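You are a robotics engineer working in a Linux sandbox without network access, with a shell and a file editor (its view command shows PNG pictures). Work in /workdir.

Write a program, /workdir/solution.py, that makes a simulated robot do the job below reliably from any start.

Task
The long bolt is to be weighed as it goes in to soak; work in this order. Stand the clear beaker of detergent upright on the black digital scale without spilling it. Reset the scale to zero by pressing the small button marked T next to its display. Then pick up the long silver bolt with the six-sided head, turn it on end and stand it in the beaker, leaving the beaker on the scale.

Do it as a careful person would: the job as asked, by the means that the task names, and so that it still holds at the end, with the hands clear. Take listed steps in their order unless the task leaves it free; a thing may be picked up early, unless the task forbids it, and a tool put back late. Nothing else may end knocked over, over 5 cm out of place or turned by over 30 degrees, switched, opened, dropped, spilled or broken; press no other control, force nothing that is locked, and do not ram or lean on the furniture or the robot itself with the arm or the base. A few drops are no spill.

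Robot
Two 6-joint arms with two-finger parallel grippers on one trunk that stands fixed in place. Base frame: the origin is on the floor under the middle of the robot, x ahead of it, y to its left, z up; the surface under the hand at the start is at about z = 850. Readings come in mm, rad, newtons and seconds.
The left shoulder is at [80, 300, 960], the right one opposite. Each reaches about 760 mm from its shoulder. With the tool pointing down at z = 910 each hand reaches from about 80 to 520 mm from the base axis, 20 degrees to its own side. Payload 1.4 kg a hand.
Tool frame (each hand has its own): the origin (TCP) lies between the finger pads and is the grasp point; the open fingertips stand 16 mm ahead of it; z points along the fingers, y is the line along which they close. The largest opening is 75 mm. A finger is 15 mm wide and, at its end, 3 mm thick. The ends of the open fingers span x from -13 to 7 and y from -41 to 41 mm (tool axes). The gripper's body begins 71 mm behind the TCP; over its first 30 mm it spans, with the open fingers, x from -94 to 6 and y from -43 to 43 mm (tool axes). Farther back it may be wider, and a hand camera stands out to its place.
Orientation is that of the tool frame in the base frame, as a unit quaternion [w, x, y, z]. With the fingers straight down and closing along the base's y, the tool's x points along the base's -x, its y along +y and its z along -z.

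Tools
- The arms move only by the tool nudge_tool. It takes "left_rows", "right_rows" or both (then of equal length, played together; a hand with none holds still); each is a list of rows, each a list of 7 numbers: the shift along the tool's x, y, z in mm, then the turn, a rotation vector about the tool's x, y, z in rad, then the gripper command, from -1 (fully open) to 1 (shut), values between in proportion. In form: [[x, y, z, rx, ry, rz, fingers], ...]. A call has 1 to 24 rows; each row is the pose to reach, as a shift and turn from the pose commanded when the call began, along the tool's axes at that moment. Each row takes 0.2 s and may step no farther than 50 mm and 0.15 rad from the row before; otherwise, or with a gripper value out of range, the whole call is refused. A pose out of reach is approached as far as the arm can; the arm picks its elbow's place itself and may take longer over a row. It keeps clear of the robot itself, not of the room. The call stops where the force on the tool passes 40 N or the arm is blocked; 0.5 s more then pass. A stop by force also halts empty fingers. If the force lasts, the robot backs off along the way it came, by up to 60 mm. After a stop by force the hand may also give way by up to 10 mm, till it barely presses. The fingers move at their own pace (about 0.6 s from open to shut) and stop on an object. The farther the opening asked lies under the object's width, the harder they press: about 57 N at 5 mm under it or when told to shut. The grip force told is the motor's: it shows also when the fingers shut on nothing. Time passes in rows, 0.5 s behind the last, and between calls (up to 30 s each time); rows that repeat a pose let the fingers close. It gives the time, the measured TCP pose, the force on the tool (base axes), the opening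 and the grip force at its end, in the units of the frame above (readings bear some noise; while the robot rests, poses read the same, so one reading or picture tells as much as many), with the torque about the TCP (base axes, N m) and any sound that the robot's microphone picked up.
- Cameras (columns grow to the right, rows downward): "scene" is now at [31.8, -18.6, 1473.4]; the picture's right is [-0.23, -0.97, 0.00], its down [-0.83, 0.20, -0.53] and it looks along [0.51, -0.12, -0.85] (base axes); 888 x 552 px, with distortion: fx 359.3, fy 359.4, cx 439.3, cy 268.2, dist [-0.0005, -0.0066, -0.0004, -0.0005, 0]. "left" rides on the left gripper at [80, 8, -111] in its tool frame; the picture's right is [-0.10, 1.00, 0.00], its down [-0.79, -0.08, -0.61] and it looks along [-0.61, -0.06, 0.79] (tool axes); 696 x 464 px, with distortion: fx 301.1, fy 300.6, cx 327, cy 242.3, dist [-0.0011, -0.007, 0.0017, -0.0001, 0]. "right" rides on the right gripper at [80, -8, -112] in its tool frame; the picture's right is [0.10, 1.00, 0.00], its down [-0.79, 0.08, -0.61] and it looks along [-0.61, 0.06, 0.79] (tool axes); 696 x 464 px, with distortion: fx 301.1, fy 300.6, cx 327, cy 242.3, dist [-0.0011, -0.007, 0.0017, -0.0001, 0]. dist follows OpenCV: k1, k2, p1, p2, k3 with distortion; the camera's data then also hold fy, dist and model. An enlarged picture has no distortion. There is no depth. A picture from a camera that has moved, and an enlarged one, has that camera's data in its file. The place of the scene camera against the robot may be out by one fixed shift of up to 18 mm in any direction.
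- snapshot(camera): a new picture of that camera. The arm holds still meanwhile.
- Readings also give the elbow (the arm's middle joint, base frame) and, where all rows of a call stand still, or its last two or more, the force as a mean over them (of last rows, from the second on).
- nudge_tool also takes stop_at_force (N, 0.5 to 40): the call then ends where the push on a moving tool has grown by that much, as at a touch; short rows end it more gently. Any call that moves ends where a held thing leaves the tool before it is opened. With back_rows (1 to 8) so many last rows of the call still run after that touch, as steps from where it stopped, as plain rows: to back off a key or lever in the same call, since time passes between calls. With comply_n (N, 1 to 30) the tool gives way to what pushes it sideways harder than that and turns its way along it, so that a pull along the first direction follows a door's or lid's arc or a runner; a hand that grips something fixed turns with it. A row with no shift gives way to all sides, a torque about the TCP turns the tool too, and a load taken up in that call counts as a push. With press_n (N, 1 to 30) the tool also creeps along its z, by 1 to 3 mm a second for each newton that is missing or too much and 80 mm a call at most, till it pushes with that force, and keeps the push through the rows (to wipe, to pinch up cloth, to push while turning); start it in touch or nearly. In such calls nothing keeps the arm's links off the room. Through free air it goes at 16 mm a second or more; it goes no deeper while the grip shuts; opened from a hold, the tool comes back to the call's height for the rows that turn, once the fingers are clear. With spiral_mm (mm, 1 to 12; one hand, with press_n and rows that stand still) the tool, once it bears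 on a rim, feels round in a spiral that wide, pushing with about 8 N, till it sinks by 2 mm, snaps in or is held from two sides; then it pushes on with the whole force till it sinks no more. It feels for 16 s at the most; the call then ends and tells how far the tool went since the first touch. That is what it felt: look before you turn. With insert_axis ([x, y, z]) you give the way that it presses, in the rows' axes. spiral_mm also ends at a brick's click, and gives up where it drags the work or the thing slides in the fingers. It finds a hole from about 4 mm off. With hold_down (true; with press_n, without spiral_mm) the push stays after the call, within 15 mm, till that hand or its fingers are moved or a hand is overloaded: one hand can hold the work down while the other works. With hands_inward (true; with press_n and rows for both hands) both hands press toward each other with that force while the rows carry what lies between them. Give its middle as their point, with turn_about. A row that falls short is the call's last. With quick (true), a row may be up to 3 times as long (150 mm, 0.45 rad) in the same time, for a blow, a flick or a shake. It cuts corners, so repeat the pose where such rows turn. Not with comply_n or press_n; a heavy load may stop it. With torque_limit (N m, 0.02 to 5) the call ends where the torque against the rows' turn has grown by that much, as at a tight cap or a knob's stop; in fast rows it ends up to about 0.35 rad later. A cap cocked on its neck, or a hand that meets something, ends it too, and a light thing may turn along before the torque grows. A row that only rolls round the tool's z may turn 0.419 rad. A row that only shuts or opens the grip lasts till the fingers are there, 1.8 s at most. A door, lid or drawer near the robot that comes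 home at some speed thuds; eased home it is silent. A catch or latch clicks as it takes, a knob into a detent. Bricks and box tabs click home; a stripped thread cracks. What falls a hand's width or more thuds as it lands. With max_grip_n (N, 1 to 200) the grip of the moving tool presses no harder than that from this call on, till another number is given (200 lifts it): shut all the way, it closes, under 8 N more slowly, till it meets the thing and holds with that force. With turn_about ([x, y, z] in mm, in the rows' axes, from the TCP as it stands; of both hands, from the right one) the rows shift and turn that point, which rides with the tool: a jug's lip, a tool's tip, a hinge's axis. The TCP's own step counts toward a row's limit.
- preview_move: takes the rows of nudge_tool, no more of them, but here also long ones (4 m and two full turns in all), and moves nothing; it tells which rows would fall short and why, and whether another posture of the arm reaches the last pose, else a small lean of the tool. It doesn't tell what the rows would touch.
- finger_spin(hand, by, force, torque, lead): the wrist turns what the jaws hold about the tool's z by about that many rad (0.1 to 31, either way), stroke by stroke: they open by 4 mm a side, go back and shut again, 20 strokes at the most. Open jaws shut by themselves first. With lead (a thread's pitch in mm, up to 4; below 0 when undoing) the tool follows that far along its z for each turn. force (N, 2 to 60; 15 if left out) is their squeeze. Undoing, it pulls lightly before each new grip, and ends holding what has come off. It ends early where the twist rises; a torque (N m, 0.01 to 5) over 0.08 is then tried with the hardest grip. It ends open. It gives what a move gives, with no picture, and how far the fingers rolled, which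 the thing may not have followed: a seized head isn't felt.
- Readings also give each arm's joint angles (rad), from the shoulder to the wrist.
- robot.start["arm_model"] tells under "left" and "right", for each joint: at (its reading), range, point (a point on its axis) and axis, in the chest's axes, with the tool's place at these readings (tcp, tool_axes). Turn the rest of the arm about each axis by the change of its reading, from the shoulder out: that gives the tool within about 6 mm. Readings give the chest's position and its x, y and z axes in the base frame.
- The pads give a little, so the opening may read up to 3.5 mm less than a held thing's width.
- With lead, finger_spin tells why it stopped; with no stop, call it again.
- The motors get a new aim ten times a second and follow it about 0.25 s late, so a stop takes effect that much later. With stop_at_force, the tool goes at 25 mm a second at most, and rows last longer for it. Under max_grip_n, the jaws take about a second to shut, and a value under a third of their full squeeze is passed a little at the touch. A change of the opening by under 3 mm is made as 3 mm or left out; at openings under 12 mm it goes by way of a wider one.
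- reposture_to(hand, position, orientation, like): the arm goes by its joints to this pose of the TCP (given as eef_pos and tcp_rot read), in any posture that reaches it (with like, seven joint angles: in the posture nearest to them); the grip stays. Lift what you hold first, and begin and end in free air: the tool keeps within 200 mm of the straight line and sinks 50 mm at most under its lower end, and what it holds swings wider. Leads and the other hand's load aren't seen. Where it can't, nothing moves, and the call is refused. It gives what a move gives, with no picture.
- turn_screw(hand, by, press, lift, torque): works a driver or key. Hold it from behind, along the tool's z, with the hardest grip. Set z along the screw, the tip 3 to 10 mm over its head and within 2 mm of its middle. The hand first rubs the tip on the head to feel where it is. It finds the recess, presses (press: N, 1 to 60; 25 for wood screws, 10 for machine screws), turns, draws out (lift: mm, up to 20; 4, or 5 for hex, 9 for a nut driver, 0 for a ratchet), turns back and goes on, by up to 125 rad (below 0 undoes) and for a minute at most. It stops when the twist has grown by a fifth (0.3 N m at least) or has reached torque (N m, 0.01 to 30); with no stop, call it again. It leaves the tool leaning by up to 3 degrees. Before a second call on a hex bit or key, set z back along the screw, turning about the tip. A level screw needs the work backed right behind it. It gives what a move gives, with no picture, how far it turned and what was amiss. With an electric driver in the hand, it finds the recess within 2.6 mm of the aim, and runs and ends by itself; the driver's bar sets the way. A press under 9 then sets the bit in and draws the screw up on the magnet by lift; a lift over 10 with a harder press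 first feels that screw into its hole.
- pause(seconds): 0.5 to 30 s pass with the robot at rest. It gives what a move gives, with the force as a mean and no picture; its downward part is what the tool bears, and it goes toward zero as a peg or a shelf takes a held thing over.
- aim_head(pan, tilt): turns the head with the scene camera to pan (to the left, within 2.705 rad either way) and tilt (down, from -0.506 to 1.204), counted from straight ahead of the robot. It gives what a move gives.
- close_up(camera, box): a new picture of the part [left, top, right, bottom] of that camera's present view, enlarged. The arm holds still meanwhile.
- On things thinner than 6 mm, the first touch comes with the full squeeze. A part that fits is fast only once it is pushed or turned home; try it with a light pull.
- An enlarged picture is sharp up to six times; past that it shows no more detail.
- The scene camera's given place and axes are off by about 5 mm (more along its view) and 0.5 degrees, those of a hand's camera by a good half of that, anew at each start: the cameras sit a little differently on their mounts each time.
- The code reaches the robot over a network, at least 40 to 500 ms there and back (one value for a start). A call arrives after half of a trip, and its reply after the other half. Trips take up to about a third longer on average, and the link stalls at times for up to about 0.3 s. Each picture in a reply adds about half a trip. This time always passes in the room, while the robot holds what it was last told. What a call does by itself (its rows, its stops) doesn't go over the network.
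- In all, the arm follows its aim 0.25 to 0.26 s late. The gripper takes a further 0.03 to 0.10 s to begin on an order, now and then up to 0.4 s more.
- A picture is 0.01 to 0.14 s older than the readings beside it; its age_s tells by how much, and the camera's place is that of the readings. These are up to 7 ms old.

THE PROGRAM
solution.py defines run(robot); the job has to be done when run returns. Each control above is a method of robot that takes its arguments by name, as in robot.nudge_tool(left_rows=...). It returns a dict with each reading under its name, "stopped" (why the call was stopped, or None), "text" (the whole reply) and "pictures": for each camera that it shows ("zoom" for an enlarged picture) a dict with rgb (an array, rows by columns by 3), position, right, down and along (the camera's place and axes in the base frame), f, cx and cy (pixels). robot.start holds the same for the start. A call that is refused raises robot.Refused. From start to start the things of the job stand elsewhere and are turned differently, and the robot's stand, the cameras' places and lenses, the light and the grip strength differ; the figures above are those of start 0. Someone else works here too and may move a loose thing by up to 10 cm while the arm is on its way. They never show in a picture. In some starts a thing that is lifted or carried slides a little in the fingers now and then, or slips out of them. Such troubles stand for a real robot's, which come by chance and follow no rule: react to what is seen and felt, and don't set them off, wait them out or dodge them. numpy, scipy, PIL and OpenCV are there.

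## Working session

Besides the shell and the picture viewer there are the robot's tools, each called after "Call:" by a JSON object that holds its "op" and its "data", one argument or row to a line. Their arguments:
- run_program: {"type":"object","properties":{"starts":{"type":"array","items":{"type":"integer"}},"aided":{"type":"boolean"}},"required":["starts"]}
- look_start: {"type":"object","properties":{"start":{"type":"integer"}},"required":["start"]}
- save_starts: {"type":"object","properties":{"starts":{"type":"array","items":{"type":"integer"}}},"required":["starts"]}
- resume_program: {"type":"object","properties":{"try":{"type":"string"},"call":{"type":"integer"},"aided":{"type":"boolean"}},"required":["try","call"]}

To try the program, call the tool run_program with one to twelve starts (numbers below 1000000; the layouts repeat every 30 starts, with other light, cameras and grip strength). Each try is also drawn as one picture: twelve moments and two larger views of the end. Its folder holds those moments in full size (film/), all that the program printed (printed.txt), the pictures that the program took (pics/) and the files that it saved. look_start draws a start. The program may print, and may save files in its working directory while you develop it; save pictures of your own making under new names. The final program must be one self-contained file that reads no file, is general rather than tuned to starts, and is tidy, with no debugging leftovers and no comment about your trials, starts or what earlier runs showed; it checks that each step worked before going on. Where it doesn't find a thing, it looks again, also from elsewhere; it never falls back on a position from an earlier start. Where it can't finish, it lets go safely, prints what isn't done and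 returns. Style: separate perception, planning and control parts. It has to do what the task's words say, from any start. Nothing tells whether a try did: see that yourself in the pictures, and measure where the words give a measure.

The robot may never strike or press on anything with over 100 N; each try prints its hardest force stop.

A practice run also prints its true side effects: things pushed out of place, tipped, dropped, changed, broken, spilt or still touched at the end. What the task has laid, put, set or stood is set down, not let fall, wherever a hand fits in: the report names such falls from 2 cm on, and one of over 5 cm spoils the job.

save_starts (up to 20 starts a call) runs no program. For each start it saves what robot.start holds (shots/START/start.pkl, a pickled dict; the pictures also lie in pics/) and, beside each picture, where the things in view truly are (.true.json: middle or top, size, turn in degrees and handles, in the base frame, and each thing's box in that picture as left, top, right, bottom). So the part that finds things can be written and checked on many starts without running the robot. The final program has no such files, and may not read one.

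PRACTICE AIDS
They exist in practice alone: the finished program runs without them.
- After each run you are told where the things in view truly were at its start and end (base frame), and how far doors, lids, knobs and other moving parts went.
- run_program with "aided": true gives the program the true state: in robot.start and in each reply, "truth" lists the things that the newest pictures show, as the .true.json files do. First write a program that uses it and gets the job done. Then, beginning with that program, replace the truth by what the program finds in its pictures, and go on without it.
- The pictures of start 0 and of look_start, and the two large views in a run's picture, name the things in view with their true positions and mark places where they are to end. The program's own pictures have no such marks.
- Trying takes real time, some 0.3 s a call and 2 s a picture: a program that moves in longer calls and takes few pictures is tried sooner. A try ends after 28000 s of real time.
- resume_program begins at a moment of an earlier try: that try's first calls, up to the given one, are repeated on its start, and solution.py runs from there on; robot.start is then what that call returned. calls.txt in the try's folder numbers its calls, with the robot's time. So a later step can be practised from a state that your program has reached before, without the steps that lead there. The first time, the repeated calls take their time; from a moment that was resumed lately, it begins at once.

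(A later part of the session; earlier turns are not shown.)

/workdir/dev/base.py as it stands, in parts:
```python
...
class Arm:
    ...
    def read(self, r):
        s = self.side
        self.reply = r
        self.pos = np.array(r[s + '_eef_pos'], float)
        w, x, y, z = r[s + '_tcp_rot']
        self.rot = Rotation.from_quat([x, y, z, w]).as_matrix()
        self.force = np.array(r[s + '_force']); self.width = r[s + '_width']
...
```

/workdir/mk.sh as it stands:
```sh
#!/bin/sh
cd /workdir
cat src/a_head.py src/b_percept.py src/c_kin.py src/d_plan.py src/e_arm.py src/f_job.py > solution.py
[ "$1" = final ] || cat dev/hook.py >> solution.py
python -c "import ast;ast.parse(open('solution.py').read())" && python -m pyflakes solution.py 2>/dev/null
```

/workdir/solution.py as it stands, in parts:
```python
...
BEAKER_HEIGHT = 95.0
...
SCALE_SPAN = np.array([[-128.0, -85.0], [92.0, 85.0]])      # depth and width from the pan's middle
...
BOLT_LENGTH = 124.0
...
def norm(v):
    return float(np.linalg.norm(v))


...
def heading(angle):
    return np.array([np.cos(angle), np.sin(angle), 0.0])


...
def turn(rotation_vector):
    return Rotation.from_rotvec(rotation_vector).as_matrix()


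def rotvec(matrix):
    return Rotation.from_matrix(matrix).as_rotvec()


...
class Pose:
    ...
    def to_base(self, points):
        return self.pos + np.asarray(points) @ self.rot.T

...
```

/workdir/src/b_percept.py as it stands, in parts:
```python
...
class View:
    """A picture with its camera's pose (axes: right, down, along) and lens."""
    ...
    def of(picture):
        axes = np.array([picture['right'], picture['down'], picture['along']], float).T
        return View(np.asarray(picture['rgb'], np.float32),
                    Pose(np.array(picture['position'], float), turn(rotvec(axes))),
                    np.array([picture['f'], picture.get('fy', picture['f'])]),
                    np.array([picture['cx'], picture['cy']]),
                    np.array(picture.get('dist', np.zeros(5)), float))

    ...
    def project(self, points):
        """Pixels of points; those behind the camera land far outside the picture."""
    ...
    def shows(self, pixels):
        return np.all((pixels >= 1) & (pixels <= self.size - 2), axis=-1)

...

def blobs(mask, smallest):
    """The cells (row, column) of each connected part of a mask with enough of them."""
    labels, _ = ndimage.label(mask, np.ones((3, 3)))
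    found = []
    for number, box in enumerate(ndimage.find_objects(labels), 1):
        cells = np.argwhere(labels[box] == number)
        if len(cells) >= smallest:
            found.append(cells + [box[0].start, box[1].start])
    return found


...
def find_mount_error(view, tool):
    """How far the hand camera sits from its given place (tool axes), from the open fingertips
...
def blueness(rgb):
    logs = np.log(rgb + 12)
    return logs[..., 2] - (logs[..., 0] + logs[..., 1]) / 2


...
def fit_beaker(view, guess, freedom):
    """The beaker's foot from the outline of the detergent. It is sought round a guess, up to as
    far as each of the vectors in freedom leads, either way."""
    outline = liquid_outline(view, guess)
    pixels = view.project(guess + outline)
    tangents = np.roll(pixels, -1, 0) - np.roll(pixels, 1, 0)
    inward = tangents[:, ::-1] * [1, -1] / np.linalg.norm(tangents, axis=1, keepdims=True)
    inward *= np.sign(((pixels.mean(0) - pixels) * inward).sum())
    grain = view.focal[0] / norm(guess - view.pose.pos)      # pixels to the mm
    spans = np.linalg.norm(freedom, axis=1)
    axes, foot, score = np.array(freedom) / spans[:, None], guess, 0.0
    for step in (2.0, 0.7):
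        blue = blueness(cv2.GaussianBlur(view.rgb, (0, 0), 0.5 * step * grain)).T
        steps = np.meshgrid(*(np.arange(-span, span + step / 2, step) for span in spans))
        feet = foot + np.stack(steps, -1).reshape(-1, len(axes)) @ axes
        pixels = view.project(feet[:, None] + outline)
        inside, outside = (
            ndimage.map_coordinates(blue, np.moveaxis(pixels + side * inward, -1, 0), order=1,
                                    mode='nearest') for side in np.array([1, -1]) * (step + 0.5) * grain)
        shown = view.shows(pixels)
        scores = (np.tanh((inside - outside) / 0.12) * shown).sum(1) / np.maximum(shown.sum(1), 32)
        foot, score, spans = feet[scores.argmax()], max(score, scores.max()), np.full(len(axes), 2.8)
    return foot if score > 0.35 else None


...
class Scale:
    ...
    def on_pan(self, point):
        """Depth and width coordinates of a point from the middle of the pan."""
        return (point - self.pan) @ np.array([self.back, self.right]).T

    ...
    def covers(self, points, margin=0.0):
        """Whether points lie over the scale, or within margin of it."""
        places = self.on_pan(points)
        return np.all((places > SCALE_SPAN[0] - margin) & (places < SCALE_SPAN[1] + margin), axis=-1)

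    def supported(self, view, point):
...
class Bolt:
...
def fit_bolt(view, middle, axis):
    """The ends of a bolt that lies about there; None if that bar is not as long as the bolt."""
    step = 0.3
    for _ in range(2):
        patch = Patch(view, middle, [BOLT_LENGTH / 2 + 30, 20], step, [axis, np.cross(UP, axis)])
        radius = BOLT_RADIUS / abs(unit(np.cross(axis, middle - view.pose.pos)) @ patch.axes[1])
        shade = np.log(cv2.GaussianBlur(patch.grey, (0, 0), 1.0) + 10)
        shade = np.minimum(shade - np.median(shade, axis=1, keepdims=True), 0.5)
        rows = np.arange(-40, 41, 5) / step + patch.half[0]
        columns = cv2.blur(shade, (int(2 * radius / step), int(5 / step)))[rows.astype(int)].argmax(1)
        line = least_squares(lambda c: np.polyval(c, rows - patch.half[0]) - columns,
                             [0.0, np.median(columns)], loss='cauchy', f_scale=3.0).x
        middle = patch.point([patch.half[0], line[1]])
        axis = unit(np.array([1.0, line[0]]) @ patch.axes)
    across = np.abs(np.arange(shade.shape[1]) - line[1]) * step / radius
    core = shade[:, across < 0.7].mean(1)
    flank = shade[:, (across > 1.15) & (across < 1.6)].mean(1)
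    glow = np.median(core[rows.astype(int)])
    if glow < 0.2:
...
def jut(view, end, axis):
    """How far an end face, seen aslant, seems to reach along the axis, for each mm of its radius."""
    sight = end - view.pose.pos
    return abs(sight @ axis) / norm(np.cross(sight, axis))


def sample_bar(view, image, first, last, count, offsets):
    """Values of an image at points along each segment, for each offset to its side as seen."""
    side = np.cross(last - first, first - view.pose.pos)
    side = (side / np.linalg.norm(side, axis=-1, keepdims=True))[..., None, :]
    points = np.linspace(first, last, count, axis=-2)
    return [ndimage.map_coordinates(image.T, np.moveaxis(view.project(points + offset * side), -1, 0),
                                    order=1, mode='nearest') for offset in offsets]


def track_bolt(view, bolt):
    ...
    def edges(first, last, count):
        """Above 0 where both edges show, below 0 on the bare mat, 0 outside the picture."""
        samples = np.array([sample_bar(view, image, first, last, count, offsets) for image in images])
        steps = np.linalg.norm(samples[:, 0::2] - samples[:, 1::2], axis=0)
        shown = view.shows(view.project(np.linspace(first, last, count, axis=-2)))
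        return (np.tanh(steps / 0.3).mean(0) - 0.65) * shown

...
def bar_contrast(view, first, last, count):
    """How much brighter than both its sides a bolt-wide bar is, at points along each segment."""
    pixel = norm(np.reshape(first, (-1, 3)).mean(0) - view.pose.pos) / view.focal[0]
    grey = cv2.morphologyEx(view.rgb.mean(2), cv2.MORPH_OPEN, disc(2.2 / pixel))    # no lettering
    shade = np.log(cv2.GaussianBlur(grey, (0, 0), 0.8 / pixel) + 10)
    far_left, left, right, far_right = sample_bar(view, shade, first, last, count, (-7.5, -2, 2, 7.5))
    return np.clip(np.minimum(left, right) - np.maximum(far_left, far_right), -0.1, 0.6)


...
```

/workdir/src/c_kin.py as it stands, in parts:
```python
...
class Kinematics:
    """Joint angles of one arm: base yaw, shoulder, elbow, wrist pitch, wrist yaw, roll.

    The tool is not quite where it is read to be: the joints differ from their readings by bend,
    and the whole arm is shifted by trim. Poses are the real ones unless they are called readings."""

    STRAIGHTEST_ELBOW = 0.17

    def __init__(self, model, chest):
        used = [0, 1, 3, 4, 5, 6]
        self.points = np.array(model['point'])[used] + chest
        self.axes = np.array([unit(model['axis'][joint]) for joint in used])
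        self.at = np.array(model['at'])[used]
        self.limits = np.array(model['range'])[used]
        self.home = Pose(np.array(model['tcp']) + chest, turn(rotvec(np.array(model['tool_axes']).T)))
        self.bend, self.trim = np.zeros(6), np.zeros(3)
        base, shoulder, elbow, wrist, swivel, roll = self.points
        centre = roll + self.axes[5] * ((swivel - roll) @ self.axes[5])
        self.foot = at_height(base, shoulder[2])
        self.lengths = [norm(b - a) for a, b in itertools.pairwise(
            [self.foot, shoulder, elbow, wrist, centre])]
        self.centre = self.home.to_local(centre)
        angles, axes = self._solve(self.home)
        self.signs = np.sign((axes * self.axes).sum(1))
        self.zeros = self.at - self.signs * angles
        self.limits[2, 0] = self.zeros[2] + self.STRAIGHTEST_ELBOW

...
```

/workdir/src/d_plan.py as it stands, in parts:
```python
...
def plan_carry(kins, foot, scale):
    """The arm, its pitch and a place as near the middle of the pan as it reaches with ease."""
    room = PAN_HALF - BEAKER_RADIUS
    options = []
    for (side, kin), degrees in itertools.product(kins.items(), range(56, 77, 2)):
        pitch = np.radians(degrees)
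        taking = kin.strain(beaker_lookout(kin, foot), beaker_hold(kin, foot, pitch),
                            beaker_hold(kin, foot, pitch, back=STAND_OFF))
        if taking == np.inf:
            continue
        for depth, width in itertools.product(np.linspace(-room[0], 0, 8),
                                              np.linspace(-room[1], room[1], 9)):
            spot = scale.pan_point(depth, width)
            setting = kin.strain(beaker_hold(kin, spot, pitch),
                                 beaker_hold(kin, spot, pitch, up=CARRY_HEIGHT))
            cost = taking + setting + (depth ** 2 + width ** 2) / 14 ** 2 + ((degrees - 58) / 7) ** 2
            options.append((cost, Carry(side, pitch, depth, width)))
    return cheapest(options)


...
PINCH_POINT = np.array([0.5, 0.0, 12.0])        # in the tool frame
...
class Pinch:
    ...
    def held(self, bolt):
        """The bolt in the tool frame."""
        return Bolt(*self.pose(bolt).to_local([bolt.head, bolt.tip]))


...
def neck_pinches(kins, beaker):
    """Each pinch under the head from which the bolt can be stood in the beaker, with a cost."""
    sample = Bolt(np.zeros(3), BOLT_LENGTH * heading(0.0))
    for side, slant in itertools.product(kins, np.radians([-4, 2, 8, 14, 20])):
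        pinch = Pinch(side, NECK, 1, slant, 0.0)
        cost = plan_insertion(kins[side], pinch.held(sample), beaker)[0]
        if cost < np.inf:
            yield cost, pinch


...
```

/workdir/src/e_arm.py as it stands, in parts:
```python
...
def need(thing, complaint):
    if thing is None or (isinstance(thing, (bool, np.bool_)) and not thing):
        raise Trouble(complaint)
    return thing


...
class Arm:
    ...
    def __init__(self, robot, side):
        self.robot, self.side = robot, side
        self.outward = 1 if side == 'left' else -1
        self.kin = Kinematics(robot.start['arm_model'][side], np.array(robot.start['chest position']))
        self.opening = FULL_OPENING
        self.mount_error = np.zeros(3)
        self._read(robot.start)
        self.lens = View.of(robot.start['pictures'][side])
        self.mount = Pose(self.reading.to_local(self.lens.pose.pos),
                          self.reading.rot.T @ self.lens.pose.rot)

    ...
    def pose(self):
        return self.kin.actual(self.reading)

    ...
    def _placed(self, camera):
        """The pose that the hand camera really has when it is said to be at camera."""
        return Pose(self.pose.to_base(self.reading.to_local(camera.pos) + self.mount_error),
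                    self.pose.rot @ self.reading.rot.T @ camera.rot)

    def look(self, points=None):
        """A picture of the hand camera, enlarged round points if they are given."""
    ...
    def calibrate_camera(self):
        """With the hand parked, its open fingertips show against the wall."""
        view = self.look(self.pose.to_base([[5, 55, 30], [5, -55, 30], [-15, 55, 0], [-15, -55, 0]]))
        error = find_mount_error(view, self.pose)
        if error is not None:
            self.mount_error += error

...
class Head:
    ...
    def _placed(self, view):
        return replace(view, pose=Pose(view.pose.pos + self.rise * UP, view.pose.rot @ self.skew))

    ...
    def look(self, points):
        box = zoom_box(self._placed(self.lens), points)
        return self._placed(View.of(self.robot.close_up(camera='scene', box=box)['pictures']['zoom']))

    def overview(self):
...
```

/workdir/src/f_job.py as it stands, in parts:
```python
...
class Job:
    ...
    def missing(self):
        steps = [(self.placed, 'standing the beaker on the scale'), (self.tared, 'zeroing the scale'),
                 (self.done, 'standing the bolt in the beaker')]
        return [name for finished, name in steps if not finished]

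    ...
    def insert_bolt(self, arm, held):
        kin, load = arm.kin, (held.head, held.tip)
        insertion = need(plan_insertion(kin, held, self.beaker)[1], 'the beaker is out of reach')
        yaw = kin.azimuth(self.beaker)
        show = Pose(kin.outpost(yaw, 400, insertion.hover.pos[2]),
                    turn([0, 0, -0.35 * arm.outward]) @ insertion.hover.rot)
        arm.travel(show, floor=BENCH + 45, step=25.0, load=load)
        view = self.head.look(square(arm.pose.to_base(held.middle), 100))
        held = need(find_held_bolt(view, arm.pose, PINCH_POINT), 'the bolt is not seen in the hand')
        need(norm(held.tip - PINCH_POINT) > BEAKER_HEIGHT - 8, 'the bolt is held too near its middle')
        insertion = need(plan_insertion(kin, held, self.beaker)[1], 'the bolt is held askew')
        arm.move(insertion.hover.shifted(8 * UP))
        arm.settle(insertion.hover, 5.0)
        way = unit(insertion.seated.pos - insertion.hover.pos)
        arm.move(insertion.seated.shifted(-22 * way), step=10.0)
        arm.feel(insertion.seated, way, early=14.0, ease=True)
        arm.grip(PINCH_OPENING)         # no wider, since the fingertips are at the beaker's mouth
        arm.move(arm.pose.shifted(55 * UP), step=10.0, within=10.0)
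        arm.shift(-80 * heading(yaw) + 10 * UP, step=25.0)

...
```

```bash
cd /workdir && cp -r src dev/src_012 && python - <<'EOF'
import re
def sub(path, old, new):
    s = open(path).read()
    assert s.count(old) == 1, (path, old, s.count(old))
    open(path, 'w').write(s.replace(old, new))
P='src/b_percept.py'
sub(P, '''def blobs(mask, smallest):''', '''def sample(image, pixels):
    """The values of an image at pixels (column, row)."""
    return ndimage.map_coordinates(image.T, np.moveaxis(pixels, -1, 0), order=1, mode='nearest')


def blobs(mask, smallest):''')
sub(P, '''        blue = blueness(cv2.GaussianBlur(view.rgb, (0, 0), 0.5 * step * grain)).T
''', '''        blue = blueness(cv2.GaussianBlur(view.rgb, (0, 0), 0.5 * step * grain))
''')
sub(P, '''        inside, outside = (
            ndimage.map_coordinates(blue, np.moveaxis(pixels + side * inward, -1, 0), order=1,
                                    mode='nearest') for side in np.array([1, -1]) * (step + 0.5) * grain)
        shown = view.shows(pixels)
        scores = (np.tanh((inside - outside) / 0.12) * shown).sum(1) / np.maximum(shown.sum(1), 32)
        foot, score, spans = feet[scores.argmax()], max(score, scores.max()), np.full(len(axes), 2.8)
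''', '''        probe = (step + 0.5) * grain * inward
        contrast = sample(blue, pixels + probe) - sample(blue, pixels - probe)
        shown = view.shows(pixels)
        scores = (np.tanh(contrast / 0.12) * shown).sum(1) / np.maximum(shown.sum(1), 32)
        foot, score = feet[scores.argmax()], max(score, scores.max())
        spans = np.full(len(axes), 2.8)
''')
sub(P, '''        places = self.on_pan(points)
        return np.all((places > SCALE_SPAN[0] - margin) & (places < SCALE_SPAN[1] + margin), axis=-1)
''', '''        places, (low, high) = self.on_pan(points), SCALE_SPAN
        return np.all((places > low - margin) & (places < high + margin), axis=-1)
''')
sub(P, '''        columns = cv2.blur(shade, (int(2 * radius / step), int(5 / step)))[rows.astype(int)].argmax(1)
''', '''        ridge = cv2.blur(shade, (int(2 * radius / step), int(5 / step)))
        columns = ridge[rows.astype(int)].argmax(1)
''')
sub(P, '''"""How far an end face, seen aslant, seems to reach along the axis, for each mm of its radius."""''',
       '''"""How far an end face, seen aslant, seems to reach along the axis, per mm of its radius."""''')
sub(P, '''    return [ndimage.map_coordinates(image.T, np.moveaxis(view.project(points + offset * side), -1, 0),
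                                    order=1, mode='nearest') for offset in offsets]
''', '''    return [sample(image, view.project(points + offset * side)) for offset in offsets]
''')
sub(P, '''        samples = np.array([sample_bar(view, image, first, last, count, offsets) for image in images])
        steps = np.linalg.norm(samples[:, 0::2] - samples[:, 1::2], axis=0)
''', '''        bars = np.array([sample_bar(view, image, first, last, count, offsets) for image in images])
        steps = np.linalg.norm(bars[:, 0::2] - bars[:, 1::2], axis=0)
''')
sub(P, '''    far_left, left, right, far_right = sample_bar(view, shade, first, last, count, (-7.5, -2, 2, 7.5))
    return np.clip(np.minimum(left, right) - np.maximum(far_left, far_right), -0.1, 0.6)
''', '''    values = sample_bar(view, shade, first, last, count, (-2, 2, -7.5, 7.5))
    return np.clip(np.minimum(*values[:2]) - np.maximum(*values[2:]), -0.1, 0.6)
''')
P='src/c_kin.py'
sub(P, '''    and the whole arm is shifted by trim. Poses are the real ones unless they are called readings."""''',
       '''    and the whole arm is shifted by trim. Poses are real ones unless they are called readings."""''')
sub(P, '''        self.home = Pose(np.array(model['tcp']) + chest, turn(rotvec(np.array(model['tool_axes']).T)))
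''', '''        self.home = Pose(np.array(model['tcp']) + chest,
                         turn(rotvec(np.array(model['tool_axes']).T)))
''')
P='src/d_plan.py'
sub(P, '''            cost = taking + setting + (depth ** 2 + width ** 2) / 14 ** 2 + ((degrees - 58) / 7) ** 2
''', '''            off_middle = np.hypot(depth, width)
            cost = taking + setting + (off_middle / 14) ** 2 + ((degrees - 58) / 7) ** 2
''')
sub(P, '''    sample = Bolt(np.zeros(3), BOLT_LENGTH * heading(0.0))''', '''    any_bolt = Bolt(np.zeros(3), BOLT_LENGTH * heading(0.0))''')
sub(P, '''pinch.held(sample)''', '''pinch.held(any_bolt)''')
P='src/e_arm.py'
sub(P, '''        self.kin = Kinematics(robot.start['arm_model'][side], np.array(robot.start['chest position']))
''', '''        self.kin = Kinematics(robot.start['arm_model'][side],
                              np.array(robot.start['chest position']))
''')
sub(P, '''        view = self.look(self.pose.to_base([[5, 55, 30], [5, -55, 30], [-15, 55, 0], [-15, -55, 0]]))
        error = find_mount_error(view, self.pose)
''', '''        frame = self.pose.to_base([[5, 55, 30], [5, -55, 30], [-15, 55, 0], [-15, -55, 0]])
        error = find_mount_error(self.look(frame), self.pose)
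''')
sub(P, '''        return self._placed(View.of(self.robot.close_up(camera='scene', box=box)['pictures']['zoom']))
''', '''        picture = self.robot.close_up(camera='scene', box=box)['pictures']['zoom']
        return self._placed(View.of(picture))
''')
P='src/f_job.py'
sub(P, '''        steps = [(self.placed, 'standing the beaker on the scale'), (self.tared, 'zeroing the scale'),
''', '''        steps = [(self.placed, 'standing the beaker on the scale'),
                 (self.tared, 'zeroing the scale'),
''')
sub(P, '''        need(norm(held.tip - PINCH_POINT) > BEAKER_HEIGHT - 8, 'the bolt is held too near its middle')
''', '''        need(norm(held.tip - PINCH_POINT) > BEAKER_HEIGHT - 8,
             'the bolt is held too near its middle')
''')
s=open(P).read()
s=s.lstrip('\n')
open(P,'w').write('\n\n'+s)
EOF
tail -c 200 src/e_arm.py | cat -A | tail -3; ./mk.sh final; awk 'length>100 {print FILENAME":"FNR": "$0}' solution.py; python -m pycodestyle --max-line-length=100 solution.py 2>&1 | head; grep -n -B4 -A4 "^ROUNDS" solution.py; grep -n -B5 "^# Perception" solution.py; wc solution.py
```

```text
([420.0, 0.0, BENCH]), [170, 370, 0]))$
        studs = view.on_level(find_studs(view, [420.0, 0.0], [170, 400]), BENCH)$
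        return cKDTree(np.vstack([studs, np.linspace(bolt.head, bolt.tip, 6)]))$
python3.13: No module named pycodestyle
1227-        studs = view.on_level(find_studs(view, [420.0, 0.0], [170, 400]), BENCH)
1228-        return cKDTree(np.vstack([studs, np.linspace(bolt.head, bolt.tip, 6)]))
1229-
1230-
1231:ROUNDS = 16
1232-
1233-
1234-class Job:
1235-    """Looks at how things stand, does the next missing step, and looks again."""
119-        swing = turn(share * rotvec(other.rot @ self.rot.T))
120-        return Pose(self.pos + share * (other.pos - self.pos), swing @ self.rot)
121-
122-
123-# ---------------------------------------------------------------------------------------------
124:# Perception
 1472  7545 65669 solution.py
```

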